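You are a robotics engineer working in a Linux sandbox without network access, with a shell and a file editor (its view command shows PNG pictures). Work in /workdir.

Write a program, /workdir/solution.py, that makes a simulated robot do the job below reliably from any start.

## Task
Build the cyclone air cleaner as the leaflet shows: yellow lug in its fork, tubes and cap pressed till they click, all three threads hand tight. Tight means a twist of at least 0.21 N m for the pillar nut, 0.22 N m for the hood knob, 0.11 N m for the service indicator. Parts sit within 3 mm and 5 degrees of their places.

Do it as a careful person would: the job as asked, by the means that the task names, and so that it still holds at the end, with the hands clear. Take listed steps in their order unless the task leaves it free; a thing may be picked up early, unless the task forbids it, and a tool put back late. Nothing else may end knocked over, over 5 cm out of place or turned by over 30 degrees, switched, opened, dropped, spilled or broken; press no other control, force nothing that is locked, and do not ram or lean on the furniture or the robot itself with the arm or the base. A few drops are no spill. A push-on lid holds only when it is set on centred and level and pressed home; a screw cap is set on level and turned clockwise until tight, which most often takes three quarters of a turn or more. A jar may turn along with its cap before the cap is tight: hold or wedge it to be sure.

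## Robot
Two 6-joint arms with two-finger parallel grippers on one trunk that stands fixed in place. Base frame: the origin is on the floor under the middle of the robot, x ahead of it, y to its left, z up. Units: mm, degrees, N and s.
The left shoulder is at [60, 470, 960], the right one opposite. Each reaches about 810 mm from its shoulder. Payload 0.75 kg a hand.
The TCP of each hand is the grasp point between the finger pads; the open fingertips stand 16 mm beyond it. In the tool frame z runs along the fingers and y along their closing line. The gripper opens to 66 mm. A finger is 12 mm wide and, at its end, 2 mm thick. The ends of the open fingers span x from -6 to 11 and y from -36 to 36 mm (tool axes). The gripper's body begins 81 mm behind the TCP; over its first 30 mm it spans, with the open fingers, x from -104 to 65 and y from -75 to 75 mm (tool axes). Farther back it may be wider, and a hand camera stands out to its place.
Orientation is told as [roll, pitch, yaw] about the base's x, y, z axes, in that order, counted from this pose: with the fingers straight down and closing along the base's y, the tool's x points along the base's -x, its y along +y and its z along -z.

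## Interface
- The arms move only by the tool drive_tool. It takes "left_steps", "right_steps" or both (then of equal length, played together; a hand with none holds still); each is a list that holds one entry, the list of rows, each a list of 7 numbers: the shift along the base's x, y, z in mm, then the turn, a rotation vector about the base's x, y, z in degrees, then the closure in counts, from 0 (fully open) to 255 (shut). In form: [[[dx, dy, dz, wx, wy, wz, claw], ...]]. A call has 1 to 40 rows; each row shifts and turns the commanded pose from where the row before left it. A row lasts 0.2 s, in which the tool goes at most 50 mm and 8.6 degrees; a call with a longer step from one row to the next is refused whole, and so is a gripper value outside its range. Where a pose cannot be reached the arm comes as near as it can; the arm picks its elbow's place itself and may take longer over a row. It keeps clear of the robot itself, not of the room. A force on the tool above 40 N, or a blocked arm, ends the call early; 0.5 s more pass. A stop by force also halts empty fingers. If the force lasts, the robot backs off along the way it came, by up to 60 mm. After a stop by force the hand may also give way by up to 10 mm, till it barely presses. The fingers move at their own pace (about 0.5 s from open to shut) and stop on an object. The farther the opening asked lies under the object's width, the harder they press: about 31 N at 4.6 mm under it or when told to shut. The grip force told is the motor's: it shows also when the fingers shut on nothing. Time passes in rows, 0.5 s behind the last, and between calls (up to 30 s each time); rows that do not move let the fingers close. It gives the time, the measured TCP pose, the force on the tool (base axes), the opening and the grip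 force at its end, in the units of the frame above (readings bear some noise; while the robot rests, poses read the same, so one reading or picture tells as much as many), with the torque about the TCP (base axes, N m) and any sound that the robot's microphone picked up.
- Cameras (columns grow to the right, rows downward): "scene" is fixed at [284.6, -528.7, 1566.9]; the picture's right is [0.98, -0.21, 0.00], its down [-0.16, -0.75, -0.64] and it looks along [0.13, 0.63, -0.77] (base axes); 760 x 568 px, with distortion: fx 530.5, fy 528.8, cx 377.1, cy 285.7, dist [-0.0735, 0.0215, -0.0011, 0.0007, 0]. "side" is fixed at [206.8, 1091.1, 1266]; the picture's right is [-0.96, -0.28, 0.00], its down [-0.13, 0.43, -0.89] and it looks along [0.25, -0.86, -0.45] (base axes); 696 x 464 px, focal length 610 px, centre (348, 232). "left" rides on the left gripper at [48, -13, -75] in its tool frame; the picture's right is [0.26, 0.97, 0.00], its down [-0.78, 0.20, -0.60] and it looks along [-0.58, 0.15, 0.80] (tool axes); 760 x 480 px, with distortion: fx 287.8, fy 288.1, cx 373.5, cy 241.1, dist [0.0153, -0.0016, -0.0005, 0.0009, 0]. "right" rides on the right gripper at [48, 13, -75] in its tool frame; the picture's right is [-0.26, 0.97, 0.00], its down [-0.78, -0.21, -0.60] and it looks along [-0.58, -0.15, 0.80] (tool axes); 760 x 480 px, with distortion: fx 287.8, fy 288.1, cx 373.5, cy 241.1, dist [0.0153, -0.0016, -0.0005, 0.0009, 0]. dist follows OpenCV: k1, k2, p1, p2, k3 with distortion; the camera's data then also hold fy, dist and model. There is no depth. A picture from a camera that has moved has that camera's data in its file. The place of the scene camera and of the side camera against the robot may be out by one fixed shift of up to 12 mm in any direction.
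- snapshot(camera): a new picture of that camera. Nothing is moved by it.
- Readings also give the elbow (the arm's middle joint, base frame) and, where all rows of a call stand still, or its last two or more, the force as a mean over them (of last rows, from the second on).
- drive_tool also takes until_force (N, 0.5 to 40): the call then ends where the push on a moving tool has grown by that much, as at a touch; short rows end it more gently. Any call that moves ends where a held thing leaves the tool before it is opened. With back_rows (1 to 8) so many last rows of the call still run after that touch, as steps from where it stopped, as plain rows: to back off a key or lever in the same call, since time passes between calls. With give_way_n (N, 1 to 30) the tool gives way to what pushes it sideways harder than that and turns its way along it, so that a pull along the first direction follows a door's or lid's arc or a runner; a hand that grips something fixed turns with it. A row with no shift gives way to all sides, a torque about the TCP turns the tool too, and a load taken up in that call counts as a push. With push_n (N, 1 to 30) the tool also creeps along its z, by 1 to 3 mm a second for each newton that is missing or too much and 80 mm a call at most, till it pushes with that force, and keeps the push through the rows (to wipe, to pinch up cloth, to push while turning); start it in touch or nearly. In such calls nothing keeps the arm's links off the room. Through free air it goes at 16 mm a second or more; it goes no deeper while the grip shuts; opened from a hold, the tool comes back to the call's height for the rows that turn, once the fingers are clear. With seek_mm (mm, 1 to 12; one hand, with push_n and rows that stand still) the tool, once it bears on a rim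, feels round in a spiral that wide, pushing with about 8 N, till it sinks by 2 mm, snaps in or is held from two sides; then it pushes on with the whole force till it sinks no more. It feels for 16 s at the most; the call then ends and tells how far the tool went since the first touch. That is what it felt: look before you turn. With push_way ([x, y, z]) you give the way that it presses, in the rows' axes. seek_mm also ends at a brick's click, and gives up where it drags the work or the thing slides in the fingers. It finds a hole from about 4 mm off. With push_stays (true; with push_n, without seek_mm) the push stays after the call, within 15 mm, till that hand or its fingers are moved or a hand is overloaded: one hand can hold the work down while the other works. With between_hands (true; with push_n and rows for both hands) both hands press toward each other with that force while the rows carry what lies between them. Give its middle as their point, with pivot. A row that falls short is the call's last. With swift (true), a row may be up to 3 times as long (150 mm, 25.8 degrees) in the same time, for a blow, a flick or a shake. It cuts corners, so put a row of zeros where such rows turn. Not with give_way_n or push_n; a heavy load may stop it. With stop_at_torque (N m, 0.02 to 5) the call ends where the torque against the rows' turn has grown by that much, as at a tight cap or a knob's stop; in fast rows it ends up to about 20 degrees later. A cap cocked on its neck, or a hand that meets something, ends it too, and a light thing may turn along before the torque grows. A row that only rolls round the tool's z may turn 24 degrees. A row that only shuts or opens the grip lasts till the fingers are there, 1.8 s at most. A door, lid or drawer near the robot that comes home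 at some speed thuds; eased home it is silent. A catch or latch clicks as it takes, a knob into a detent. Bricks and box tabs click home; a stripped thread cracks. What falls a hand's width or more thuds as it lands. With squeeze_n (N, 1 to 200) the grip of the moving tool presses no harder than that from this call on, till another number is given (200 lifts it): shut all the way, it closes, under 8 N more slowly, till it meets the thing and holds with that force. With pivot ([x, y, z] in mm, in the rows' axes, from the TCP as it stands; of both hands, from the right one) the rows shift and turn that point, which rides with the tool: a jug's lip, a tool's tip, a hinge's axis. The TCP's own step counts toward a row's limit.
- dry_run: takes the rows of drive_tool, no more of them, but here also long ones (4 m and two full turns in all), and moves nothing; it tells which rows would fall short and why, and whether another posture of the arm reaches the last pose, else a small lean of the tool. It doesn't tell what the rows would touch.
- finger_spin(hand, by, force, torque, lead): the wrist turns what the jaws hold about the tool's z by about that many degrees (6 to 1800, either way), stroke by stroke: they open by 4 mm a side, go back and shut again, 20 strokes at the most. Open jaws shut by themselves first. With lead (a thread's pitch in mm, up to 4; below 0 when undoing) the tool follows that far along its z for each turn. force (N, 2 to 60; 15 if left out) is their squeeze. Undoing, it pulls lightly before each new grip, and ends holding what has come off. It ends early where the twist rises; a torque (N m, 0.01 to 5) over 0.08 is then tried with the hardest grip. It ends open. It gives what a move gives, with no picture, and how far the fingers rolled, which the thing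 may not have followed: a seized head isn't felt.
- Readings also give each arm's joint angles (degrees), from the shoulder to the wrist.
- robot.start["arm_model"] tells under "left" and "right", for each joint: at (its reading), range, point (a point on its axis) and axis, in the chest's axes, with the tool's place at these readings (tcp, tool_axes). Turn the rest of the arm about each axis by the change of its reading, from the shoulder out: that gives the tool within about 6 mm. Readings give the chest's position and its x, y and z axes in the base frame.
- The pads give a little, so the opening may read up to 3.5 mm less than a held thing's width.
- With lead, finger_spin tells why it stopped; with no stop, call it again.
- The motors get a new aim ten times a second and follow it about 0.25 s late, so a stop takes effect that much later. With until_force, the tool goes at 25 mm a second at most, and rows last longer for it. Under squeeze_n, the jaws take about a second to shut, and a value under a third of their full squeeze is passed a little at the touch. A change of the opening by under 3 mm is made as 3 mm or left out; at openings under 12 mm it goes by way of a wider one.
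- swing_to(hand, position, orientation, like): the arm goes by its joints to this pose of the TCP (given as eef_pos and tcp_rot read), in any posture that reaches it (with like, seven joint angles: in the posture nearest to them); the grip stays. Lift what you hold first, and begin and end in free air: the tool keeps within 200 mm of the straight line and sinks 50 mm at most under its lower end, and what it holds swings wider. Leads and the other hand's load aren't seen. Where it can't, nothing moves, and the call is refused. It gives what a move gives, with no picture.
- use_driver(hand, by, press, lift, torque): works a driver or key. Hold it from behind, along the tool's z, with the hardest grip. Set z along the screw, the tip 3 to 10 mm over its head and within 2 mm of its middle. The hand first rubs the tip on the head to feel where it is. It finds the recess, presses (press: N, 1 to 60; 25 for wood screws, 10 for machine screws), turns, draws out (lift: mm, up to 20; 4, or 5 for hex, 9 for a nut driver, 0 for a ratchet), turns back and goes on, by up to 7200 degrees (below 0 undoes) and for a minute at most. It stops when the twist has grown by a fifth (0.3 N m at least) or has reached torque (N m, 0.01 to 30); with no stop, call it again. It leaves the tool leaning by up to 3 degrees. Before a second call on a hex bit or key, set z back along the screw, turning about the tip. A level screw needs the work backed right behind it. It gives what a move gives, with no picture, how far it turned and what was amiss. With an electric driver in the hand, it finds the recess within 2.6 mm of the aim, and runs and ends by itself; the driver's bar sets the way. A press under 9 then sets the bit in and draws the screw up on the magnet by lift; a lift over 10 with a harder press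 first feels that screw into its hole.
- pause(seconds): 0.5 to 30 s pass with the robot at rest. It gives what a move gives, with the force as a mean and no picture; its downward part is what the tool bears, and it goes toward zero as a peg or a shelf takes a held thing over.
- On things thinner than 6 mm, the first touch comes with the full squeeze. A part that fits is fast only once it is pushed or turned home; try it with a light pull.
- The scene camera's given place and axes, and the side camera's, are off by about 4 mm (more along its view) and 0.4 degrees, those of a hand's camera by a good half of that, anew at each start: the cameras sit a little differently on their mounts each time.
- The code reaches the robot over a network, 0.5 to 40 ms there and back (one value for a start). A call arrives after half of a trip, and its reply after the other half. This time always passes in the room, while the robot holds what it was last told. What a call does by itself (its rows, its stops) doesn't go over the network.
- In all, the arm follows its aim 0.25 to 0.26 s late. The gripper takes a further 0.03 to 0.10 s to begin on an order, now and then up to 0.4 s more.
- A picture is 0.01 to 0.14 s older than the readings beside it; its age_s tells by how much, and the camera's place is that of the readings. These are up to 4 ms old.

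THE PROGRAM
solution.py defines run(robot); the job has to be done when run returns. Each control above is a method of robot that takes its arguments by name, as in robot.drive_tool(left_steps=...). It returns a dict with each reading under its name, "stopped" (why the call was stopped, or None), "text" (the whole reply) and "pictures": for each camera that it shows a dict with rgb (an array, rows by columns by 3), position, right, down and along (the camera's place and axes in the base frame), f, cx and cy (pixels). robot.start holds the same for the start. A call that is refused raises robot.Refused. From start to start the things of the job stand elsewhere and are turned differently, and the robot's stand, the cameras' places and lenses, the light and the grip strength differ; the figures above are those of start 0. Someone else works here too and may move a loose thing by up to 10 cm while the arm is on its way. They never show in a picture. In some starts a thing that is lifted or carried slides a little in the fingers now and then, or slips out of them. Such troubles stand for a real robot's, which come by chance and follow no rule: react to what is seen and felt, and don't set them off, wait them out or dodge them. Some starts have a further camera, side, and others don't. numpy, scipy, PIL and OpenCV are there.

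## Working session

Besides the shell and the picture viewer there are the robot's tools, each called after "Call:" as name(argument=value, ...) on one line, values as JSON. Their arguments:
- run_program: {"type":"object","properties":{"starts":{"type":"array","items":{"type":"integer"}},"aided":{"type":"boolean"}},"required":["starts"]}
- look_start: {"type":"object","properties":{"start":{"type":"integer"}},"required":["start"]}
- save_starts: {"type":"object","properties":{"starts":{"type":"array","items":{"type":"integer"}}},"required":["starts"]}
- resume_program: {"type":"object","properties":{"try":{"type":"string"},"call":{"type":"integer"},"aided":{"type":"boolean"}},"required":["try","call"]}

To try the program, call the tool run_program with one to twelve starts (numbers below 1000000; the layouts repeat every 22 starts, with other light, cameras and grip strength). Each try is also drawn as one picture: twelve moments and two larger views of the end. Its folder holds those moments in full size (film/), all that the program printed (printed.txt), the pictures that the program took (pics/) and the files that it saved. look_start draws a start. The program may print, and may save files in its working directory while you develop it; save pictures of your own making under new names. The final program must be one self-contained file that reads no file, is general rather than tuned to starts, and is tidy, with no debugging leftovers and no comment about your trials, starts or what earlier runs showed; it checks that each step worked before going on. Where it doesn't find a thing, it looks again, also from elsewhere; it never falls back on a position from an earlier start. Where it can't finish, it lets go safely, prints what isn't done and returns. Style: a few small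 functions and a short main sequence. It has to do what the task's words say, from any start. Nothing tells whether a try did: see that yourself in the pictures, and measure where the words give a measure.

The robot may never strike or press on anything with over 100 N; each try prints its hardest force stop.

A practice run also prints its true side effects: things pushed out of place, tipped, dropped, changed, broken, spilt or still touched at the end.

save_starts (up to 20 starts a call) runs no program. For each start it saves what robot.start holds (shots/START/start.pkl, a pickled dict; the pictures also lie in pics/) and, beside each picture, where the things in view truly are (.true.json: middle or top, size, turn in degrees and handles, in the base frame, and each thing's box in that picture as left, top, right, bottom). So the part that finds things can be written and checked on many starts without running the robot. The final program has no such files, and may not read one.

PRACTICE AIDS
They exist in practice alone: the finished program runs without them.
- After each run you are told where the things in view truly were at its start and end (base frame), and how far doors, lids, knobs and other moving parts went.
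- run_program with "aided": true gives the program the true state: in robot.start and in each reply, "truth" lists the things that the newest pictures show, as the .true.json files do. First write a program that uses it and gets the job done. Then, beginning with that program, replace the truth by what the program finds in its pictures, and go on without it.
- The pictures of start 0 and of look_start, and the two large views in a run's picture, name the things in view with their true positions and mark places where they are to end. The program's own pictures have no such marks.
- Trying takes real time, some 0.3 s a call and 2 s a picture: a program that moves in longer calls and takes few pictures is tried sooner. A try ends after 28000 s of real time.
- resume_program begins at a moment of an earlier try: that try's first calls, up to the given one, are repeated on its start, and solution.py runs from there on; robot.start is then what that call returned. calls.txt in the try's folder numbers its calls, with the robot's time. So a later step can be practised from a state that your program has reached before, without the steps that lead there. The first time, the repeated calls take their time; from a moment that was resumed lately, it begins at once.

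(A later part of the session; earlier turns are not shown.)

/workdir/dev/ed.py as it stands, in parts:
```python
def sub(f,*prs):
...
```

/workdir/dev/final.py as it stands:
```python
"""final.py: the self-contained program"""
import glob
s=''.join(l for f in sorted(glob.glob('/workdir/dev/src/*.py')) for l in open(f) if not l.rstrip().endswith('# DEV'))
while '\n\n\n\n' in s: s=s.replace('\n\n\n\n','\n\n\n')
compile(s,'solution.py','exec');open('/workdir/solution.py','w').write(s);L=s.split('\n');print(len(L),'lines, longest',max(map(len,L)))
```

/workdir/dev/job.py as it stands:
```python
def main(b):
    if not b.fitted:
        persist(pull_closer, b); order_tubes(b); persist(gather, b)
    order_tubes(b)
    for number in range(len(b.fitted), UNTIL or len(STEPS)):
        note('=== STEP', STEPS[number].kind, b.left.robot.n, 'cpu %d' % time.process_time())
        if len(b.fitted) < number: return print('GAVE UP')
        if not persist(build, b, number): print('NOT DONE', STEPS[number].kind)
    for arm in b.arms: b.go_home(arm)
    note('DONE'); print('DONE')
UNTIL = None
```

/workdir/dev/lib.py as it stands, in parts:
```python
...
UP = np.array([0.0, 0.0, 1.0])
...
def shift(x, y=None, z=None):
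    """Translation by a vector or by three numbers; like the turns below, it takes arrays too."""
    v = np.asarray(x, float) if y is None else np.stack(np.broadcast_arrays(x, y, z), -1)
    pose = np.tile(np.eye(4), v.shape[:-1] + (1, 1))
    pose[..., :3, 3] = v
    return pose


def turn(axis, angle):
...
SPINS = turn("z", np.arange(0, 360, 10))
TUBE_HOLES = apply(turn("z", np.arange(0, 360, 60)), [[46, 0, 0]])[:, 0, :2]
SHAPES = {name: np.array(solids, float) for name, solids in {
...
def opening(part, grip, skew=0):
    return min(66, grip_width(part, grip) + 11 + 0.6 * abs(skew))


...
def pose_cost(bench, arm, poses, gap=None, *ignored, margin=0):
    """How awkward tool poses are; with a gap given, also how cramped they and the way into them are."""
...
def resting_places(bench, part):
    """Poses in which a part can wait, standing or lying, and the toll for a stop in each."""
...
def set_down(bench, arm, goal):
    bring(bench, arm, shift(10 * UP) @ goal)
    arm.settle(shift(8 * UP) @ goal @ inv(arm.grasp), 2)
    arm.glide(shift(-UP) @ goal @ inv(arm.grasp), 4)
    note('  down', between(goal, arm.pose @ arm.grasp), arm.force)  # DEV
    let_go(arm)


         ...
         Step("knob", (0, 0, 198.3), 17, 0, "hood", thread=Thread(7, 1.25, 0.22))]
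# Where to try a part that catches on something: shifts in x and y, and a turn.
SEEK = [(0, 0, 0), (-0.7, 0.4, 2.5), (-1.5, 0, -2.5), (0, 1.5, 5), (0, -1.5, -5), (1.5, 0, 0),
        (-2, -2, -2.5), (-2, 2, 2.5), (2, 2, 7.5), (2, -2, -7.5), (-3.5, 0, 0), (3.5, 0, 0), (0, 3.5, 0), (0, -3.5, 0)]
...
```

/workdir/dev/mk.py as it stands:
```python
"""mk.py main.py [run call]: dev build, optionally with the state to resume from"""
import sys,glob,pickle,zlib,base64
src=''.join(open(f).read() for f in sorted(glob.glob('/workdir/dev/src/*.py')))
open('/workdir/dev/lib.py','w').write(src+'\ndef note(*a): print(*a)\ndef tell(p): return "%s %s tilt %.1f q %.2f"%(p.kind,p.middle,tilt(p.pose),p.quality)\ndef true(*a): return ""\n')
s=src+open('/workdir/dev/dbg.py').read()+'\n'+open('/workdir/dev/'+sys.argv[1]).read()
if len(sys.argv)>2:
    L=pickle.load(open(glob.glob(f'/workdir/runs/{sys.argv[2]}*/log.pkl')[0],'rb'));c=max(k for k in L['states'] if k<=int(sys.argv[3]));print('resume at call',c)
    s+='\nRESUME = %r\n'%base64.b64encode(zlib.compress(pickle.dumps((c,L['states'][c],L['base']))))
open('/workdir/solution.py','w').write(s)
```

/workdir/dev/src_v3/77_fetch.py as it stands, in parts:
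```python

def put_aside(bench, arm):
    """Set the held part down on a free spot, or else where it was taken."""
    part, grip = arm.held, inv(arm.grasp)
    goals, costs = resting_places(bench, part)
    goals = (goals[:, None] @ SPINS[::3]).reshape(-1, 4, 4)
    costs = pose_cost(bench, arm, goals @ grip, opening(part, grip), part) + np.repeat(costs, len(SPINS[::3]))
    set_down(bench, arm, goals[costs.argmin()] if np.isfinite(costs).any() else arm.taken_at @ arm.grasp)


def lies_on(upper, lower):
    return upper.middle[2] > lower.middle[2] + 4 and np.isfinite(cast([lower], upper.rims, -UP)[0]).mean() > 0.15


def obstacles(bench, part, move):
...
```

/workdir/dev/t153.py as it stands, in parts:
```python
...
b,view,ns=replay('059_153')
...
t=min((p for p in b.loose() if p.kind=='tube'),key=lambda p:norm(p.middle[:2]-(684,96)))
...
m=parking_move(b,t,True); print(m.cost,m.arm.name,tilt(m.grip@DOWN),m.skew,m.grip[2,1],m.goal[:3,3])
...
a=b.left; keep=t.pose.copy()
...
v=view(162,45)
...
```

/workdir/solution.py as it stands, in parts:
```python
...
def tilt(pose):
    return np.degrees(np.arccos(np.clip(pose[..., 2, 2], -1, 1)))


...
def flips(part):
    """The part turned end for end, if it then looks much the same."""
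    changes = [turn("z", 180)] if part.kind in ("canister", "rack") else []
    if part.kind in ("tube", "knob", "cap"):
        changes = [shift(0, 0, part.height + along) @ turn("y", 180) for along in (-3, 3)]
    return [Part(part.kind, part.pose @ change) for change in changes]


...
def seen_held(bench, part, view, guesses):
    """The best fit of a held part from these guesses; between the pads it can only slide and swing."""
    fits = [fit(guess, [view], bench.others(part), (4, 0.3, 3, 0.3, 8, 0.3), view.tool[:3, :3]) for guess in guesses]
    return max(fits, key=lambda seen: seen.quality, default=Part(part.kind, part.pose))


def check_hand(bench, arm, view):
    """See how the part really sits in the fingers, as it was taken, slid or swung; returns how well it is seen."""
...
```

View /workdir/v/a.png

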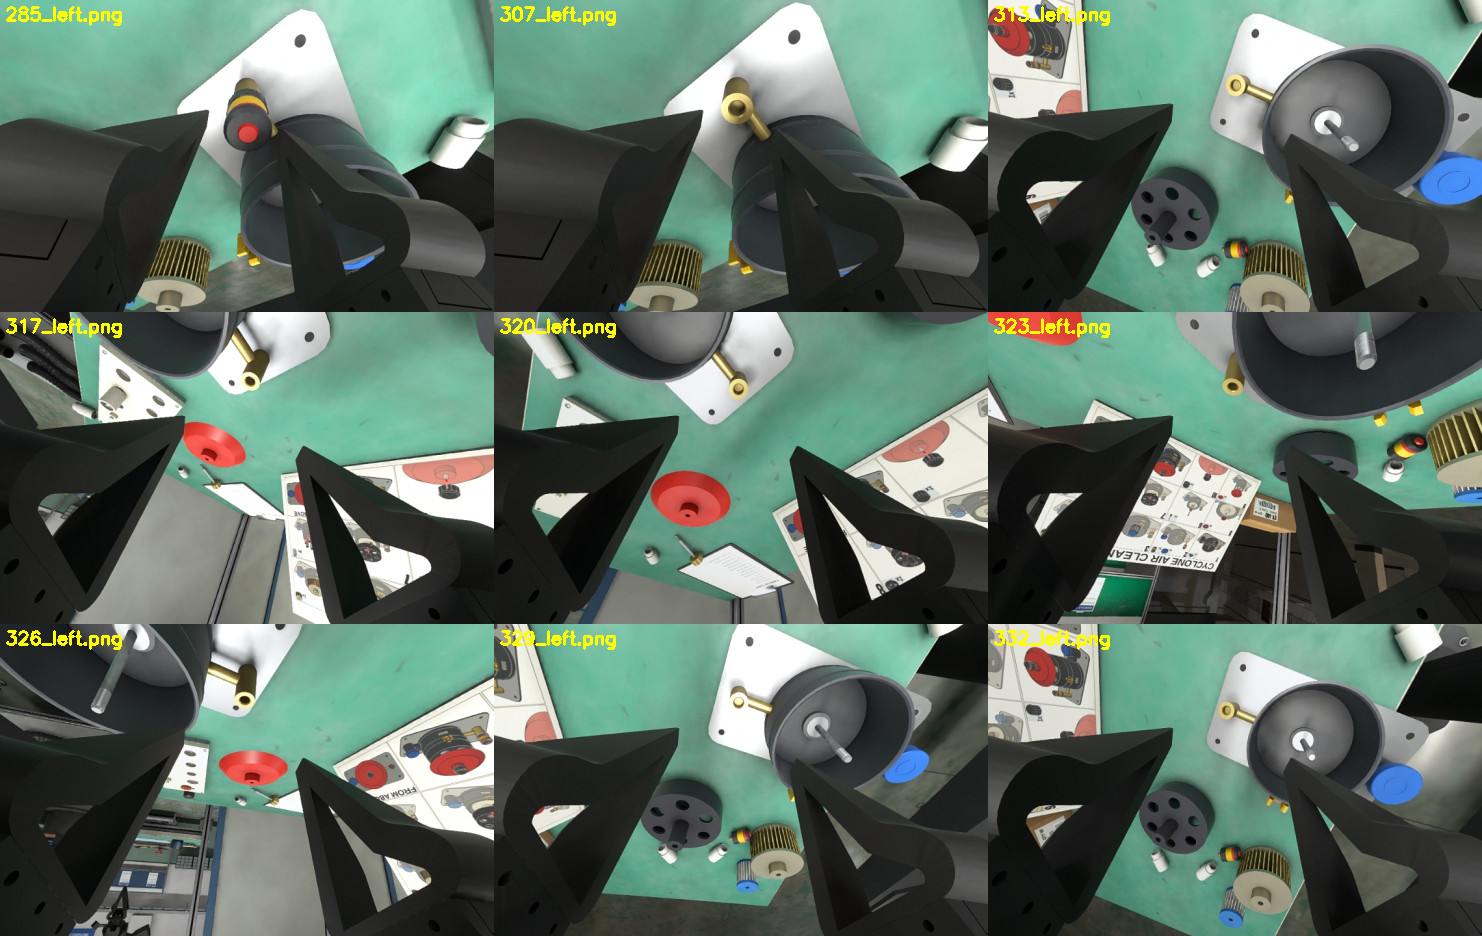

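```bash
cd /workdir/dev; export OMP_NUM_THREADS=1 OPENBLAS_NUM_THREADS=1; cp -r src src_v4; cat > e2.py <<'E'
from ed import sub
sub('20','[[46, 0, 0]]','[[47, 0, 0]]')
sub('80','''# Where to try a part that catches on something: shifts in x and y, and a turn.
SEEK = [(0, 0, 0), (-0.7, 0.4, 2.5), (-1.5, 0, -2.5),''','''# Where to lower a part, one try after the other: shifts in x and y, and a turn. The arm drifts outward as it sinks.
SEEK = [(-0.6, 0.3, 0), (0.2, -0.2, 2.5), (-1.6, 0.3, -2.5),''')
sub('77' if 'def put_aside' in open('src/77_fetch.py').read() else '70',('def put_aside','def lies_on'),'''def put_aside(bench, arm):
    """Set the held part down on a free spot, a little higher if the fingers need that room, or else where it was taken."""
    part, grip = arm.held, inv(arm.grasp)
    places, tolls = resting_places(bench, part)
    for rise in (0, 6, 12):
        goals = (shift(rise * UP) @ places[:, None] @ SPINS[::3]).reshape(-1, 4, 4)
        costs = pose_cost(bench, arm, goals @ grip, opening(part, grip), part) + np.repeat(tolls, len(SPINS[::3]))
        if np.isfinite(costs).any():
            return set_down(bench, arm, goals[costs.argmin()])
    set_down(bench, arm, arm.taken_at @ arm.grasp)


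''')
E
cat ed.py; python e2.py; diff -r src_v4 src; grep -n "46" src/*.py | grep -v SURVEY | cut -c1-140 | head -20
```

```text
def sub(f,*prs):
    import glob
    f=(glob.glob('/workdir/dev/src/'+f+'*')+[f])[0];s=open(f).read()
    for a,b in zip(prs[::2],prs[1::2]):
        if isinstance(a,tuple):
            assert s.count(a[0])==1,(f,a[0],s.count(a[0]));i=s.index(a[0]);j=s.index(a[1],i) if a[1] else len(s);s=s[:i]+b+s[j:]
        else:
            assert s.count(a)==1,(f,a,s.count(a));s=s.replace(a,b)
    open(f,'w').write(s)
diff -r src_v4/20_shapes.py src/20_shapes.py
23c23
< TUBE_HOLES = apply(turn("z", np.arange(0, 360, 60)), [[46, 0, 0]])[:, 0, :2]
---
> TUBE_HOLES = apply(turn("z", np.arange(0, 360, 60)), [[47, 0, 0]])[:, 0, :2]
diff -r src_v4/77_fetch.py src/77_fetch.py
4c4
<     """Set the held part down on a free spot, or else where it was taken."""
---
>     """Set the held part down on a free spot, a little higher if the fingers need that room, or else where it was taken."""
6,9c6,12
<     goals, costs = resting_places(bench, part)
<     goals = (goals[:, None] @ SPINS[::3]).reshape(-1, 4, 4)
<     costs = pose_cost(bench, arm, goals @ grip, opening(part, grip), part) + np.repeat(costs, len(SPINS[::3]))
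<     set_down(bench, arm, goals[costs.argmin()] if np.isfinite(costs).any() else arm.taken_at @ arm.grasp)
---
>     places, tolls = resting_places(bench, part)
>     for rise in (0, 6, 12):
>         goals = (shift(rise * UP) @ places[:, None] @ SPINS[::3]).reshape(-1, 4, 4)
>         costs = pose_cost(bench, arm, goals @ grip, opening(part, grip), part) + np.repeat(tolls, len(SPINS[::3]))
>         if np.isfinite(costs).any():
>             return set_down(bench, arm, goals[costs.argmin()])
>     set_down(bench, arm, arm.taken_at @ arm.grasp)
diff -r src_v4/80_job.py src/80_job.py
41,42c41,42
< # Where to try a part that catches on something: shifts in x and y, and a turn.
< SEEK = [(0, 0, 0), (-0.7, 0.4, 2.5), (-1.5, 0, -2.5), (0, 1.5, 5), (0, -1.5, -5), (1.5, 0, 0),
---
> # Where to lower a part, one try after the other: shifts in x and y, and a turn. The arm drifts outward as it sinks.
> SEEK = [(-0.6, 0.3, 0), (0.2, -0.2, 2.5), (-1.6, 0.3, -2.5), (0, 1.5, 5), (0, -1.5, -5), (1.5, 0, 0),
src/20_shapes.py:45:    "tube": [drum(PALE, 0, 1.3, 9.7, 11), drum(PALE, 1.3, 12, 11), drum(PALE, 12, 46, 13.5),
src/20_shapes.py:46:             hole(46, 10.3, (0, 0)), drum(HOLE, -0.05, 8, 8.2)],
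src/30_vision.py:25:    beige = np.maximum(near(46, 18) * ramp(vivid, 0.05, 0.16) * ramp(bright, 50, 90), 0.8 * grey * ramp(bright, 160, 200
src/55_find.py:5:CELL, LAYERS = 3, np.array([4, 14, 24, 46, 62, 84])
src/60_bench.py:12:    "right": [(460, -410, 1110, -10, 135, 20), (520, -120, 980, 25, 140, -10), (360, -400, 1000, 15, 110, -10),
src/60_bench.py:13:              (460, -370, 960, 20, 50, 20), (450, -330, 1110, -5, 40, -20), (240, -360, 1130, 0, -10, 5),
src/70_plan.py:22:HOLDS = {"cap": Hold(7.5, 8, 48.6, 45), "indicator": Hold(30, 28, 26, 135), "safety element": Hold(46, 38, 52, 135, 0.04),
src/70_plan.py:151:        spots, cost = free_spots(bench, part, min(part.size, 46))
```

```bash
cd /workdir/dev; export OMP_NUM_THREADS=1 OPENBLAS_NUM_THREADS=1; python mk.py job.py >/dev/null; python final.py; cp ../solution.py final_v5.py; cat >> t153.py <<'E'
print('=====')
t.pose=keep; a.held=t; a.grasp=inv(m.grip); v=view(162,45); check_hand(b,a,v)
for guess in flips(t):
    seen=seen_held(b,t,v,[guess]); a.grasp=inv(v.tool)@seen.pose; grip=inv(a.grasp)
    places,tolls=resting_places(b,t)
    for rise in (0,6,12):
        goals=(shift(rise*UP)@places[:,None]@SPINS[::3]).reshape(-1,4,4)
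        c2=pose_cost(b,a,goals@grip,opening(t,grip),t)+np.repeat(tolls,12); print('q %.2f'%seen.quality,rise,np.isfinite(c2).sum(),'%.1f'%c2.min(),goals[c2.argmin()][:3,3],tilt(goals[c2.argmin()]))
lib.set_down=lambda b,a,g:print('set down',g[:3,3]); put_aside(b,a)
E
python t153.py 2>&1 | sed -n '/=====/,$p' | cut -c1-150
```

```text
2003 lines, longest 125
=====
in hand q 0.09 0.21 [0.37 0.07 0.04 0.   0.   0.  ] [ 2.44  0.11  5.34  0.06 11.62  0.01] tube [667.63 577.03 805.88] tilt 11.9 q 0.21 
q 0.20 0 0 inf [628.    84.   739.16] 0.0
q 0.20 6 6 13.3 [468.   574.68 758.66] 90.0
q 0.20 12 9 7.8 [468.   574.68 764.66] 90.0
q 0.21 0 7 13.4 [476.   574.68 752.66] 90.0
q 0.21 6 10 7.5 [476.   574.68 758.66] 90.0
q 0.21 12 15 6.2 [422.31 -44.11 782.66] 90.0
set down [476.   574.68 752.66]
```

Call:
run_program(starts=[158,159,160,161,162,163,164,165,166,167,168,175])

```text
start 158: the program ran to its end; ended at 1513 s after 1252 calls; force stops 0; side effects: none; picture: runs/060_start158/film.png
truly, at the start (base frame, mm): cleaner canister middle [556.0, 197.0, 794.0], turned 135.0 degrees; safety element middle [363.0, 512.0, 769.0], turned -33.0 degrees; main element middle [427.0, 665.0, 782.0], turned -97.0 degrees; sealing washer middle [383.0, -150.0, 768.0], turned -90.0 degrees; cyclone head middle [638.0, 475.0, 786.0], turned 167.0 degrees; rain hood middle [615.0, -65.0, 758.0], turned -90.0 degrees; pillar nut middle [329.0, -300.0, 749.0], turned -92.0 degrees; hood knob middle [616.0, -298.0, 758.0], turned -88.0 degrees; service indicator middle [317.0, -160.0, 754.0], turned 178.0 degrees; transit cap middle [565.0, -291.0, 747.0], turned 11.0 degrees; swirl tube middle [512.0, -166.0, 752.0], turned -26.0 degrees; swirl tube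 middle [385.0, -93.0, 773.0], turned -112.0 degrees; swirl tube middle [310.0, 218.0, 752.0], turned -177.0 degrees; swirl tube middle [352.0, 278.0, 752.0], turned -115.0 degrees; swirl tube middle [315.0, 142.0, 753.0], turned 27.0 degrees; swirl tube middle [644.0, -185.0, 753.0], turned -101.0 degrees
truly, at the end (base frame, mm): cleaner canister middle [489.0, 342.0, 794.0], turned 134.0 degrees; safety element middle [487.0, 340.0, 777.0], turned -61.0 degrees; main element middle [486.0, 340.0, 790.0], turned -141.0 degrees; sealing washer middle [488.0, 340.0, 834.0], turned -171.0 degrees; cyclone head middle [491.0, 344.0, 864.0], turned 133.0 degrees; rain hood middle [488.0, 340.0, 914.0], turned 60.0 degrees; pillar nut middle [487.0, 340.0, 890.0], turned -19.0 degrees; hood knob middle [487.0, 340.0, 943.0], turned -90.0 degrees; service indicator middle [565.0, 258.0, 799.0], turned -138.0 degrees; transit cap middle [411.0, 419.0, 798.0], turned 164.0 degrees; swirl tube middle [442.0, 330.0, 877.0], turned 136.0 degrees; swirl tube middle [534.0, 351.0, 877.0], turned -177.0 degrees; swirl tube middle [520.0, 306.0, 877.0], turned -85.0 degrees; swirl tube middle [501.0, 385.0, 877.0], turned 50.0 degrees; swirl tube middle [474.0, 295.0, 877.0], turned -117.0 degrees; swirl tube middle [456.0, 375.0, 877.0], turned 91.0 degrees
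The air cleaner is built.

start 159: the program ran to its end; ended at 1568 s after 1330 calls; force stops 0; side effects: none; picture: runs/060_start159/film.png
truly, at the start (base frame, mm): cleaner canister middle [537.0, 150.0, 794.0], turned -90.0 degrees; safety element middle [399.0, 415.0, 769.0], turned 126.0 degrees; main element middle [377.0, 266.0, 782.0], turned -23.0 degrees; sealing washer middle [383.0, -200.0, 768.0], turned -90.0 degrees; cyclone head middle [630.0, 482.0, 786.0], turned -121.0 degrees; rain hood middle [615.0, -115.0, 758.0], turned -90.0 degrees; pillar nut middle [501.0, -223.0, 750.0], turned 49.0 degrees; hood knob middle [574.0, -314.0, 751.0], turned -13.0 degrees; service indicator middle [327.0, -305.0, 754.0], turned -14.0 degrees; transit cap middle [641.0, -255.0, 747.0], turned -50.0 degrees; swirl tube middle [653.0, 113.0, 752.0], turned 125.0 degrees; swirl tube middle [370.0, 2.0, 752.0], turned -90.0 degrees; swirl tube middle [401.0, 103.0, 752.0], turned -158.0 degrees; swirl tube middle [353.0, 67.0, 752.0], turned -13.0 degrees; swirl tube middle [423.0, 22.0, 753.0], turned -125.0 degrees; swirl tube middle [317.0, -51.0, 753.0], turned 16.0 degrees
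truly, at the end (base frame, mm): cleaner canister middle [467.0, 325.0, 794.0], turned -88.0 degrees; safety element middle [469.0, 325.0, 777.0], turned 118.0 degrees; main element middle [469.0, 325.0, 790.0], turned -2.0 degrees; sealing washer middle [469.0, 326.0, 834.0], turned 142.0 degrees; cyclone head middle [465.0, 325.0, 864.0], turned -88.0 degrees; rain hood middle [470.0, 326.0, 914.0], turned -21.0 degrees; pillar nut middle [470.0, 325.0, 890.0], turned 108.0 degrees; hood knob middle [470.0, 325.0, 943.0], turned -152.0 degrees; service indicator middle [465.0, 438.0, 799.0], turned -9.0 degrees; transit cap middle [474.0, 215.0, 798.0], turned -75.0 degrees; swirl tube middle [468.0, 372.0, 877.0], turned 60.0 degrees; swirl tube middle [428.0, 347.0, 877.0], turned -150.0 degrees; swirl tube middle [472.0, 278.0, 877.0], turned -95.0 degrees; swirl tube middle [510.0, 351.0, 877.0], turned 95.0 degrees; swirl tube middle [512.0, 304.0, 877.0], turned -80.0 degrees; swirl tube middle [430.0, 300.0, 877.0], turned -148.0 degrees
The air cleaner is built.

start 160: the program ran to its end; ended at 1612 s after 1338 calls; force stops 0; side effects: none; picture: runs/060_start160/film.png
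truly, at the start (base frame, mm): cleaner canister middle [522.0, 196.0, 794.0], turned -74.0 degrees; safety element middle [420.0, 405.0, 769.0], turned 65.0 degrees; main element middle [434.0, 546.0, 782.0], turned 19.0 degrees; sealing washer middle [333.0, -150.0, 768.0], turned -89.0 degrees; cyclone head middle [615.0, 507.0, 786.0], turned 80.0 degrees; rain hood middle [548.0, -61.0, 758.0], turned -90.0 degrees; pillar nut middle [442.0, 58.0, 752.0], turned -69.0 degrees; hood knob middle [573.0, -243.0, 751.0], turned -20.0 degrees; service indicator middle [481.0, -263.0, 754.0], turned 74.0 degrees; transit cap middle [345.0, -316.0, 747.0], turned 135.0 degrees; swirl tube middle [279.0, -17.0, 752.0], turned -176.0 degrees; swirl tube middle [271.0, 62.0, 752.0], turned -3.0 degrees; swirl tube middle [358.0, 201.0, 752.0], turned -55.0 degrees; swirl tube middle [352.0, 287.0, 752.0], turned -99.0 degrees; swirl tube middle [375.0, 85.0, 752.0], turned -72.0 degrees; swirl tube middle [618.0, -178.0, 753.0], turned 144.0 degrees
truly, at the end (base frame, mm): cleaner canister middle [471.0, 241.0, 794.0], turned -77.0 degrees; safety element middle [474.0, 241.0, 777.0], turned 49.0 degrees; main element middle [474.0, 241.0, 790.0], turned -17.0 degrees; sealing washer middle [474.0, 241.0, 834.0], turned -98.0 degrees; cyclone head middle [469.0, 240.0, 864.0], turned -77.0 degrees; rain hood middle [474.0, 241.0, 914.0], turned -7.0 degrees; pillar nut middle [474.0, 241.0, 890.0], turned 76.0 degrees; hood knob middle [474.0, 241.0, 943.0], turned 106.0 degrees; service indicator middle [449.0, 351.0, 799.0], turned 124.0 degrees; transit cap middle [499.0, 134.0, 798.0], turned 35.0 degrees; swirl tube middle [464.0, 287.0, 877.0], turned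 116.0 degrees; swirl tube middle [485.0, 195.0, 877.0], turned -106.0 degrees; swirl tube middle [440.0, 209.0, 877.0], turned -115.0 degrees; swirl tube middle [519.0, 228.0, 877.0], turned 86.0 degrees; swirl tube middle [508.0, 273.0, 877.0], turned 95.0 degrees; swirl tube middle [429.0, 255.0, 877.0], turned -87.0 degrees
The air cleaner is built.

start 161: the program ran to its end; ended at 1897 s after 1553 calls; force stops 0; side effects: none; picture: runs/060_start161/film.png
truly, at the start (base frame, mm): cleaner canister middle [603.0, 150.0, 794.0], turned 113.0 degrees; safety element middle [419.0, 259.0, 769.0], turned -1.0 degrees; main element middle [443.0, 522.0, 782.0], turned 164.0 degrees; sealing washer middle [400.0, -218.0, 760.0], turned -76.0 degrees; cyclone head middle [641.0, 436.0, 786.0], turned 84.0 degrees; rain hood middle [585.0, -112.0, 758.0], turned -93.0 degrees; pillar nut middle [346.0, 36.0, 751.0], turned 74.0 degrees; hood knob middle [328.0, -198.0, 751.0], turned -22.0 degrees; service indicator middle [329.0, -63.0, 754.0], turned -174.0 degrees; transit cap middle [628.0, -266.0, 747.0], turned -94.0 degrees; swirl tube middle [306.0, -317.0, 752.0], turned -151.0 degrees; swirl tube middle [457.0, -319.0, 752.0], turned -20.0 degrees; swirl tube middle [387.0, 190.0, 752.0], turned 77.0 degrees; swirl tube middle [522.0, -257.0, 752.0], turned -40.0 degrees; swirl tube middle [397.0, -318.0, 753.0], turned -130.0 degrees; swirl tube middle [580.0, -336.0, 753.0], turned -160.0 degrees
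truly, at the end (base frame, mm): cleaner canister middle [465.0, 254.0, 794.0], turned 107.0 degrees; safety element middle [463.0, 253.0, 777.0], turned -3.0 degrees; main element middle [462.0, 253.0, 790.0], turned 120.0 degrees; sealing washer middle [462.0, 254.0, 834.0], turned -130.0 degrees; cyclone head middle [468.0, 254.0, 864.0], turned 107.0 degrees; rain hood middle [462.0, 253.0, 914.0], turned 121.0 degrees; pillar nut middle [463.0, 253.0, 890.0], turned -162.0 degrees; hood knob middle [463.0, 253.0, 943.0], turned 173.0 degrees; service indicator middle [496.0, 145.0, 799.0], turned -131.0 degrees; transit cap middle [430.0, 358.0, 798.0], turned -49.0 degrees; swirl tube middle [477.0, 208.0, 877.0], turned 45.0 degrees; swirl tube middle [449.0, 298.0, 877.0], turned 129.0 degrees; swirl tube middle [509.0, 242.0, 877.0], turned 173.0 degrees; swirl tube middle [431.0, 218.0, 877.0], turned -110.0 degrees; swirl tube middle [495.0, 287.0, 877.0], turned 35.0 degrees; swirl tube middle [417.0, 263.0, 877.0], turned 165.0 degrees
Trouble: the main element slipped out of the fingers.
Trouble: the tube slipped out of the fingers.
The air cleaner is built.

start 162: the program ran to its end; ended at 1690 s after 1372 calls; force stops 0; side effects: none; picture: runs/060_start162/film.png
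truly, at the start (base frame, mm): cleaner canister middle [579.0, 225.0, 794.0], turned -74.0 degrees; safety element middle [367.0, 458.0, 769.0], turned 131.0 degrees; main element middle [401.0, 588.0, 782.0], turned 51.0 degrees; sealing washer middle [412.0, -207.0, 760.0], turned -85.0 degrees; cyclone head middle [610.0, 512.0, 786.0], turned -17.0 degrees; rain hood middle [615.0, -65.0, 758.0], turned -90.0 degrees; pillar nut middle [313.0, -2.0, 751.0], turned -166.0 degrees; hood knob middle [606.0, -238.0, 751.0], turned -150.0 degrees; service indicator middle [335.0, -66.0, 754.0], turned 4.0 degrees; transit cap middle [512.0, -315.0, 747.0], turned 106.0 degrees; swirl tube middle [506.0, -16.0, 752.0], turned 16.0 degrees; swirl tube middle [332.0, -119.0, 752.0], turned 173.0 degrees; swirl tube middle [421.0, 78.0, 752.0], turned 35.0 degrees; swirl tube middle [363.0, 159.0, 752.0], turned -131.0 degrees; swirl tube middle [496.0, -131.0, 753.0], turned 165.0 degrees; swirl tube middle [322.0, -214.0, 753.0], turned 94.0 degrees
truly, at the end (base frame, mm): cleaner canister middle [500.0, 268.0, 794.0], turned -77.0 degrees; safety element middle [503.0, 269.0, 777.0], turned 104.0 degrees; main element middle [504.0, 268.0, 790.0], turned 2.0 degrees; sealing washer middle [504.0, 269.0, 834.0], turned -65.0 degrees; cyclone head middle [499.0, 267.0, 864.0], turned -78.0 degrees; rain hood middle [503.0, 269.0, 914.0], turned 51.0 degrees; pillar nut middle [503.0, 269.0, 890.0], turned 4.0 degrees; hood knob middle [503.0, 269.0, 943.0], turned 61.0 degrees; service indicator middle [478.0, 379.0, 799.0], turned 54.0 degrees; transit cap middle [527.0, 162.0, 798.0], turned -173.0 degrees; swirl tube middle [469.0, 237.0, 877.0], turned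 -69.0 degrees; swirl tube middle [538.0, 300.0, 877.0], turned 95.0 degrees; swirl tube middle [513.0, 222.0, 877.0], turned -105.0 degrees; swirl tube middle [548.0, 254.0, 877.0], turned 85.0 degrees; swirl tube middle [459.0, 283.0, 877.0], turned 150.0 degrees; swirl tube middle [493.0, 314.0, 877.0], turned 79.0 degrees
Trouble: the indicator slipped out of the fingers.
Trouble: the nut slipped out of the fingers.
The air cleaner is built.

start 163: the program ran to its end; ended at 1524 s after 1284 calls; force stops 0; side effects: none; picture: runs/060_start163/film.png
truly, at the start (base frame, mm): cleaner canister middle [538.0, 310.0, 794.0], turned -168.0 degrees; safety element middle [411.0, 137.0, 769.0], turned 80.0 degrees; main element middle [294.0, 361.0, 782.0], turned 107.0 degrees; sealing washer middle [333.0, -150.0, 768.0], turned -90.0 degrees; cyclone head middle [574.0, 553.0, 786.0], turned -7.0 degrees; rain hood middle [565.0, -65.0, 758.0], turned -90.0 degrees; pillar nut middle [449.0, -212.0, 750.0], turned 154.0 degrees; hood knob middle [487.0, -274.0, 751.0], turned 57.0 degrees; service indicator middle [365.0, -279.0, 754.0], turned -98.0 degrees; transit cap middle [562.0, -280.0, 747.0], turned 164.0 degrees; swirl tube middle [298.0, 196.0, 752.0], turned -48.0 degrees; swirl tube middle [600.0, 106.0, 752.0], turned 7.0 degrees; swirl tube middle [269.0, -81.0, 752.0], turned -3.0 degrees; swirl tube middle [268.0, -6.0, 752.0], turned 111.0 degrees; swirl tube middle [300.0, 60.0, 753.0], turned 92.0 degrees; swirl tube middle [434.0, 64.0, 753.0], turned -140.0 degrees
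truly, at the end (base frame, mm): cleaner canister middle [489.0, 348.0, 794.0], turned -167.0 degrees; safety element middle [489.0, 346.0, 777.0], turned 108.0 degrees; main element middle [490.0, 346.0, 790.0], turned 119.0 degrees; sealing washer middle [489.0, 346.0, 834.0], turned 96.0 degrees; cyclone head middle [489.0, 351.0, 864.0], turned -167.0 degrees; rain hood middle [490.0, 346.0, 914.0], turned -86.0 degrees; pillar nut middle [490.0, 345.0, 890.0], turned 63.0 degrees; hood knob middle [490.0, 345.0, 943.0], turned 66.0 degrees; service indicator middle [600.0, 371.0, 799.0], turned -130.0 degrees; transit cap middle [383.0, 321.0, 798.0], turned -164.0 degrees; swirl tube middle [536.0, 357.0, 877.0], turned 95.0 degrees; swirl tube middle [476.0, 301.0, 877.0], turned -97.0 degrees; swirl tube middle [444.0, 336.0, 877.0], turned -137.0 degrees; swirl tube middle [504.0, 391.0, 877.0], turned 96.0 degrees; swirl tube middle [522.0, 312.0, 877.0], turned -76.0 degrees; swirl tube middle [458.0, 381.0, 877.0], turned 100.0 degrees
The air cleaner is built.

start 164: the program ran to its end; ended at 3632 s after 2017 calls; force stops 0; side effects: none; picture: runs/060_start164/film.png
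truly, at the start (base frame, mm): cleaner canister middle [586.0, 238.0, 794.0], turned -174.0 degrees; safety element middle [374.0, 327.0, 769.0], turned -119.0 degrees; main element middle [397.0, 464.0, 782.0], turned -18.0 degrees; sealing washer middle [396.0, -191.0, 760.0], turned -79.0 degrees; cyclone head middle [612.0, 484.0, 786.0], turned -163.0 degrees; rain hood middle [623.0, 23.0, 758.0], turned -66.0 degrees; pillar nut middle [399.0, 142.0, 751.0], turned 119.0 degrees; hood knob middle [411.0, -20.0, 769.0], turned 117.0 degrees; service indicator middle [330.0, -246.0, 754.0], turned 92.0 degrees; transit cap middle [642.0, -147.0, 747.0], turned -171.0 degrees; swirl tube middle [324.0, -40.0, 752.0], turned -143.0 degrees; swirl tube middle [311.0, 44.0, 752.0], turned -175.0 degrees; swirl tube middle [426.0, 74.0, 752.0], turned -16.0 degrees; swirl tube middle [503.0, -313.0, 752.0], turned -75.0 degrees; swirl tube middle [370.0, 195.0, 752.0], turned 162.0 degrees; swirl tube middle [379.0, -279.0, 753.0], turned -163.0 degrees
truly, at the end (base frame, mm): cleaner canister middle [462.0, 268.0, 794.0], turned -179.0 degrees; safety element middle [462.0, 265.0, 777.0], turned -131.0 degrees; main element middle [462.0, 265.0, 790.0], turned -50.0 degrees; sealing washer middle [462.0, 265.0, 834.0], turned -74.0 degrees; cyclone head middle [463.0, 270.0, 864.0], turned -179.0 degrees; rain hood middle [623.0, 23.0, 758.0], turned -66.0 degrees; pillar nut middle [462.0, 265.0, 890.0], turned 55.0 degrees; hood knob middle [411.0, -20.0, 769.0], turned 117.0 degrees; service indicator middle [575.0, 267.0, 799.0], turned 75.0 degrees; transit cap middle [352.0, 263.0, 798.0], turned -130.0 degrees; swirl tube middle [485.0, 307.0,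 877.0], turned 84.0 degrees; swirl tube middle [487.0, 225.0, 877.0], turned 129.0 degrees; swirl tube middle [510.0, 267.0, 877.0], turned 94.0 degrees; swirl tube middle [503.0, -313.0, 752.0], turned -75.0 degrees; swirl tube middle [680.0, 226.0, 752.0], turned 69.0 degrees; swirl tube middle [379.0, -279.0, 753.0], turned -163.0 degrees
Trouble: the indicator slipped out of the fingers.
Trouble: the safety element slipped out of the fingers.
Trouble: the tube can't be picked up.
Trouble: the tube can't be picked up.
Trouble: the tube can't be picked up.
Trouble: the tube can't be picked up.
Trouble: the tube can't be picked up.
Trouble: the tube can't be picked up.
Trouble: the tube can't be picked up.
Not done: tube, tube, tube, hood, knob.

start 165: the program ran to its end; ended at 1867 s after 1506 calls; force stops 0; side effects: none; picture: runs/060_start165/film.png
truly, at the start (base frame, mm): cleaner canister middle [555.0, 143.0, 794.0], turned -121.0 degrees; safety element middle [364.0, 215.0, 769.0], turned 89.0 degrees; main element middle [348.0, 454.0, 782.0], turned 169.0 degrees; sealing washer middle [333.0, -200.0, 768.0], turned -90.0 degrees; cyclone head middle [549.0, 414.0, 786.0], turned 86.0 degrees; rain hood middle [565.0, -115.0, 758.0], turned -90.0 degrees; pillar nut middle [447.0, -185.0, 750.0], turned 38.0 degrees; hood knob middle [285.0, 70.0, 751.0], turned -101.0 degrees; service indicator middle [341.0, -341.0, 754.0], turned -152.0 degrees; transit cap middle [597.0, -265.0, 747.0], turned -104.0 degrees; swirl tube middle [514.0, -229.0, 752.0], turned 158.0 degrees; swirl tube middle [443.0, -345.0, 752.0], turned -19.0 degrees; swirl tube middle [284.0, 19.0, 752.0], turned 118.0 degrees; swirl tube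 middle [326.0, 134.0, 752.0], turned 102.0 degrees; swirl tube middle [395.0, -92.0, 773.0], turned -90.0 degrees; swirl tube middle [449.0, -68.0, 752.0], turned 171.0 degrees
truly, at the end (base frame, mm): cleaner canister middle [462.0, 178.0, 794.0], turned -130.0 degrees; safety element middle [463.0, 176.0, 777.0], turned 113.0 degrees; main element middle [463.0, 175.0, 790.0], turned 137.0 degrees; sealing washer middle [463.0, 175.0, 834.0], turned 87.0 degrees; cyclone head middle [460.0, 178.0, 864.0], turned -131.0 degrees; rain hood middle [464.0, 175.0, 914.0], turned -1.0 degrees; pillar nut middle [464.0, 176.0, 890.0], turned 118.0 degrees; hood knob middle [464.0, 176.0, 943.0], turned 26.0 degrees; service indicator middle [537.0, 262.0, 799.0], turned 38.0 degrees; transit cap middle [393.0, 92.0, 798.0], turned 17.0 degrees; swirl tube middle [418.0, 183.0, 877.0], turned 122.0 degrees; swirl tube middle [448.0, 219.0, 877.0], turned 121.0 degrees; swirl tube middle [433.0, 139.0, 877.0], turned 161.0 degrees; swirl tube middle [510.0, 166.0, 877.0], turned 82.0 degrees; swirl tube middle [479.0, 130.0, 877.0], turned -2.0 degrees; swirl tube middle [495.0, 210.0, 877.0], turned 82.0 degrees
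The air cleaner is built.

start 166: the program ran to its end; ended at 1492 s after 1245 calls; force stops 0; side effects: none; picture: runs/060_start166/film.png
truly, at the start (base frame, mm): cleaner canister middle [567.0, 196.0, 794.0], turned 101.0 degrees; safety element middle [367.0, 411.0, 769.0], turned -49.0 degrees; main element middle [431.0, 537.0, 782.0], turned -25.0 degrees; sealing washer middle [383.0, -150.0, 768.0], turned -90.0 degrees; cyclone head middle [602.0, 481.0, 786.0], turned 14.0 degrees; rain hood middle [593.0, -76.0, 758.0], turned -90.0 degrees; pillar nut middle [447.0, -150.0, 803.0], turned -90.0 degrees; hood knob middle [513.0, -270.0, 751.0], turned 137.0 degrees; service indicator middle [446.0, -294.0, 754.0], turned 165.0 degrees; transit cap middle [527.0, -213.0, 747.0], turned -161.0 degrees; swirl tube middle [375.0, 116.0, 752.0], turned 43.0 degrees; swirl tube middle [325.0, -93.0, 753.0], turned -38.0 degrees; swirl tube middle [386.0, -284.0, 752.0], turned 87.0 degrees; swirl tube middle [419.0, 208.0, 752.0], turned 32.0 degrees; swirl tube middle [603.0, -215.0, 752.0], turned 141.0 degrees; swirl tube middle [388.0, 71.0, 752.0], turned 70.0 degrees
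truly, at the end (base frame, mm): cleaner canister middle [501.0, 260.0, 794.0], turned 103.0 degrees; safety element middle [498.0, 259.0, 777.0], turned -68.0 degrees; main element middle [498.0, 260.0, 790.0], turned -65.0 degrees; sealing washer middle [498.0, 260.0, 834.0], turned 0.0 degrees; cyclone head middle [504.0, 261.0, 864.0], turned 102.0 degrees; rain hood middle [499.0, 259.0, 914.0], turned -109.0 degrees; pillar nut middle [498.0, 259.0, 890.0], turned -129.0 degrees; hood knob middle [498.0, 259.0, 943.0], turned -141.0 degrees; service indicator middle [523.0, 149.0, 799.0], turned -148.0 degrees; transit cap middle [474.0, 367.0, 798.0], turned 23.0 degrees; swirl tube middle [509.0, 214.0, 877.0], turned -106.0 degrees; swirl tube middle [464.0, 228.0, 877.0], turned -115.0 degrees; swirl tube middle [489.0, 306.0, 877.0], turned 124.0 degrees; swirl tube middle [544.0, 245.0, 877.0], turned 85.0 degrees; swirl tube middle [454.0, 274.0, 877.0], turned 4.0 degrees; swirl tube middle [534.0, 291.0, 877.0], turned 8.0 degrees
The air cleaner is built.

start 167: the program ran to its end; ended at 1536 s after 1238 calls; force stops 0; side effects: none; picture: runs/060_start167/film.png
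truly, at the start (base frame, mm): cleaner canister middle [600.0, 209.0, 794.0], turned 129.0 degrees; safety element middle [365.0, 405.0, 769.0], turned -82.0 degrees; main element middle [405.0, 604.0, 782.0], turned -167.0 degrees; sealing washer middle [383.0, -150.0, 768.0], turned -90.0 degrees; cyclone head middle [640.0, 574.0, 786.0], turned -27.0 degrees; rain hood middle [597.0, -67.0, 758.0], turned -90.0 degrees; pillar nut middle [412.0, -303.0, 751.0], turned -171.0 degrees; hood knob middle [318.0, -30.0, 751.0], turned 39.0 degrees; service indicator middle [352.0, -276.0, 754.0], turned 12.0 degrees; transit cap middle [522.0, -240.0, 747.0], turned -65.0 degrees; swirl tube middle [316.0, 54.0, 752.0], turned -89.0 degrees; swirl tube middle [597.0, -272.0, 752.0], turned 110.0 degrees; swirl tube middle [401.0, 127.0, 752.0], turned 134.0 degrees; swirl tube middle [409.0, 294.0, 752.0], turned 116.0 degrees; swirl tube middle [623.0, -193.0, 753.0], turned -72.0 degrees; swirl tube middle [391.0, 53.0, 752.0], turned -86.0 degrees
truly, at the end (base frame, mm): cleaner canister middle [525.0, 389.0, 794.0], turned 133.0 degrees; safety element middle [522.0, 387.0, 777.0], turned -91.0 degrees; main element middle [523.0, 388.0, 790.0], turned 157.0 degrees; sealing washer middle [522.0, 387.0, 834.0], turned -149.0 degrees; cyclone head middle [527.0, 391.0, 864.0], turned 133.0 degrees; rain hood middle [523.0, 387.0, 914.0], turned 7.0 degrees; pillar nut middle [522.0, 387.0, 890.0], turned 27.0 degrees; hood knob middle [522.0, 387.0, 943.0], turned 147.0 degrees; service indicator middle [599.0, 304.0, 799.0], turned -139.0 degrees; transit cap middle [448.0, 468.0, 798.0], turned -93.0 degrees; swirl tube middle [569.0, 398.0, 877.0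], turned 105.0 degrees; swirl tube middle [477.0, 377.0, 877.0], turned -136.0 degrees; swirl tube middle [555.0, 353.0, 877.0], turned -73.0 degrees; swirl tube middle [537.0, 432.0, 877.0], turned 105.0 degrees; swirl tube middle [491.0, 422.0, 877.0], turned 112.0 degrees; swirl tube middle [509.0, 343.0, 877.0], turned -85.0 degrees
The air cleaner is built.

start 168: the program ran to its end; ended at 1622 s after 1312 calls; force stops 0; side effects: none; picture: runs/060_start168/film.png
truly, at the start (base frame, mm): cleaner canister middle [435.0, 191.0, 794.0], turned -87.0 degrees; safety element middle [634.0, 119.0, 769.0], turned 54.0 degrees; main element middle [367.0, 515.0, 782.0], turned 18.0 degrees; sealing washer middle [388.0, -189.0, 760.0], turned -110.0 degrees; cyclone head middle [653.0, 384.0, 786.0], turned 102.0 degrees; rain hood middle [562.0, -204.0, 758.0], turned -88.0 degrees; pillar nut middle [598.0, -76.0, 751.0], turned -168.0 degrees; hood knob middle [485.0, -379.0, 751.0], turned -132.0 degrees; service indicator middle [283.0, -253.0, 759.0], turned 179.0 degrees; transit cap middle [380.0, -425.0, 747.0], turned 17.0 degrees; swirl tube middle [558.0, -344.0, 752.0], turned 113.0 degrees; swirl tube middle [459.0, -152.0, 752.0], turned -3.0 degrees; swirl tube middle [258.0, -102.0, 752.0], turned -145.0 degrees; swirl tube middle [273.0, -22.0, 752.0], turned 125.0 degrees; swirl tube middle [266.0, 62.0, 753.0], turned -7.0 degrees; swirl tube middle [279.0, -303.0, 753.0], turned 144.0 degrees
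truly, at the end (base frame, mm): cleaner canister middle [429.0, 196.0, 794.0], turned -87.0 degrees; safety element middle [432.0, 197.0, 777.0], turned 137.0 degrees; main element middle [432.0, 197.0, 790.0], turned -28.0 degrees; sealing washer middle [432.0, 197.0, 834.0], turned -34.0 degrees; cyclone head middle [427.0, 196.0, 864.0], turned -88.0 degrees; rain hood middle [432.0, 196.0, 914.0], turned 13.0 degrees; pillar nut middle [432.0, 197.0, 890.0], turned -38.0 degrees; hood knob middle [432.0, 197.0, 943.0], turned 63.0 degrees; service indicator middle [426.0, 309.0, 799.0], turned 12.0 degrees; transit cap middle [438.0, 87.0, 798.0], turned -20.0 degrees; swirl tube middle [390.0, 218.0, 877.0], turned -166.0 degrees; swirl tube middle [392.0, 171.0, 877.0], turned 156.0 degrees; swirl tube middle [471.0, 221.0, 877.0], turned 165.0 degrees; swirl tube middle [434.0, 149.0, 877.0], turned -96.0 degrees; swirl tube middle [473.0, 174.0, 877.0], turned 20.0 degrees; swirl tube middle [430.0, 243.0, 877.0], turned 60.0 degrees
The air cleaner is built.

start 175: the program ran to its end; ended at 1632 s after 1342 calls; force stops 0; side effects: none; picture: runs/060_start175/film.png
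truly, at the start (base frame, mm): cleaner canister middle [537.0, 200.0, 794.0], turned -90.0 degrees; safety element middle [406.0, 331.0, 769.0], turned -144.0 degrees; main element middle [395.0, 472.0, 782.0], turned -31.0 degrees; sealing washer middle [397.0, -183.0, 760.0], turned -120.0 degrees; cyclone head middle [573.0, 490.0, 786.0], turned 105.0 degrees; rain hood middle [604.0, -69.0, 758.0], turned -91.0 degrees; pillar nut middle [514.0, -283.0, 751.0], turned -8.0 degrees; hood knob middle [453.0, -186.0, 769.0], turned 9.0 degrees; service indicator middle [318.0, -37.0, 754.0], turned 101.0 degrees; transit cap middle [582.0, -204.0, 747.0], turned -74.0 degrees; swirl tube middle [333.0, 102.0, 752.0], turned 85.0 degrees; swirl tube middle [447.0, -301.0, 752.0], turned 93.0 degrees; swirl tube middle [331.0, -272.0, 752.0], turned -155.0 degrees; swirl tube middle [684.0, 96.0, 752.0], turned 113.0 degrees; swirl tube middle [320.0, 188.0, 752.0], turned -137.0 degrees; swirl tube middle [419.0, 146.0, 753.0], turned 170.0 degrees
truly, at the end (base frame, mm): cleaner canister middle [481.0, 245.0, 794.0], turned -86.0 degrees; safety element middle [483.0, 245.0, 777.0], turned -150.0 degrees; main element middle [483.0, 245.0, 790.0], turned -56.0 degrees; sealing washer middle [483.0, 245.0, 834.0], turned 147.0 degrees; cyclone head middle [479.0, 244.0, 864.0], turned -87.0 degrees; rain hood middle [484.0, 244.0, 914.0], turned -148.0 degrees; pillar nut middle [484.0, 245.0, 890.0], turned 14.0 degrees; hood knob middle [484.0, 245.0, 943.0], turned 89.0 degrees; service indicator middle [476.0, 358.0, 799.0], turned 26.0 degrees; transit cap middle [491.0, 136.0, 798.0], turned -71.0 degrees; swirl tube middle [486.0, 198.0, 877.0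], turned -105.0 degrees; swirl tube middle [442.0, 266.0, 877.0], turned -30.0 degrees; swirl tube middle [481.0, 291.0, 877.0], turned 115.0 degrees; swirl tube middle [444.0, 219.0, 877.0], turned -115.0 degrees; swirl tube middle [523.0, 270.0, 877.0], turned 93.0 degrees; swirl tube middle [526.0, 223.0, 877.0], turned 31.0 degrees
Trouble: the tube is held the wrong way up.
The air cleaner is built.
```

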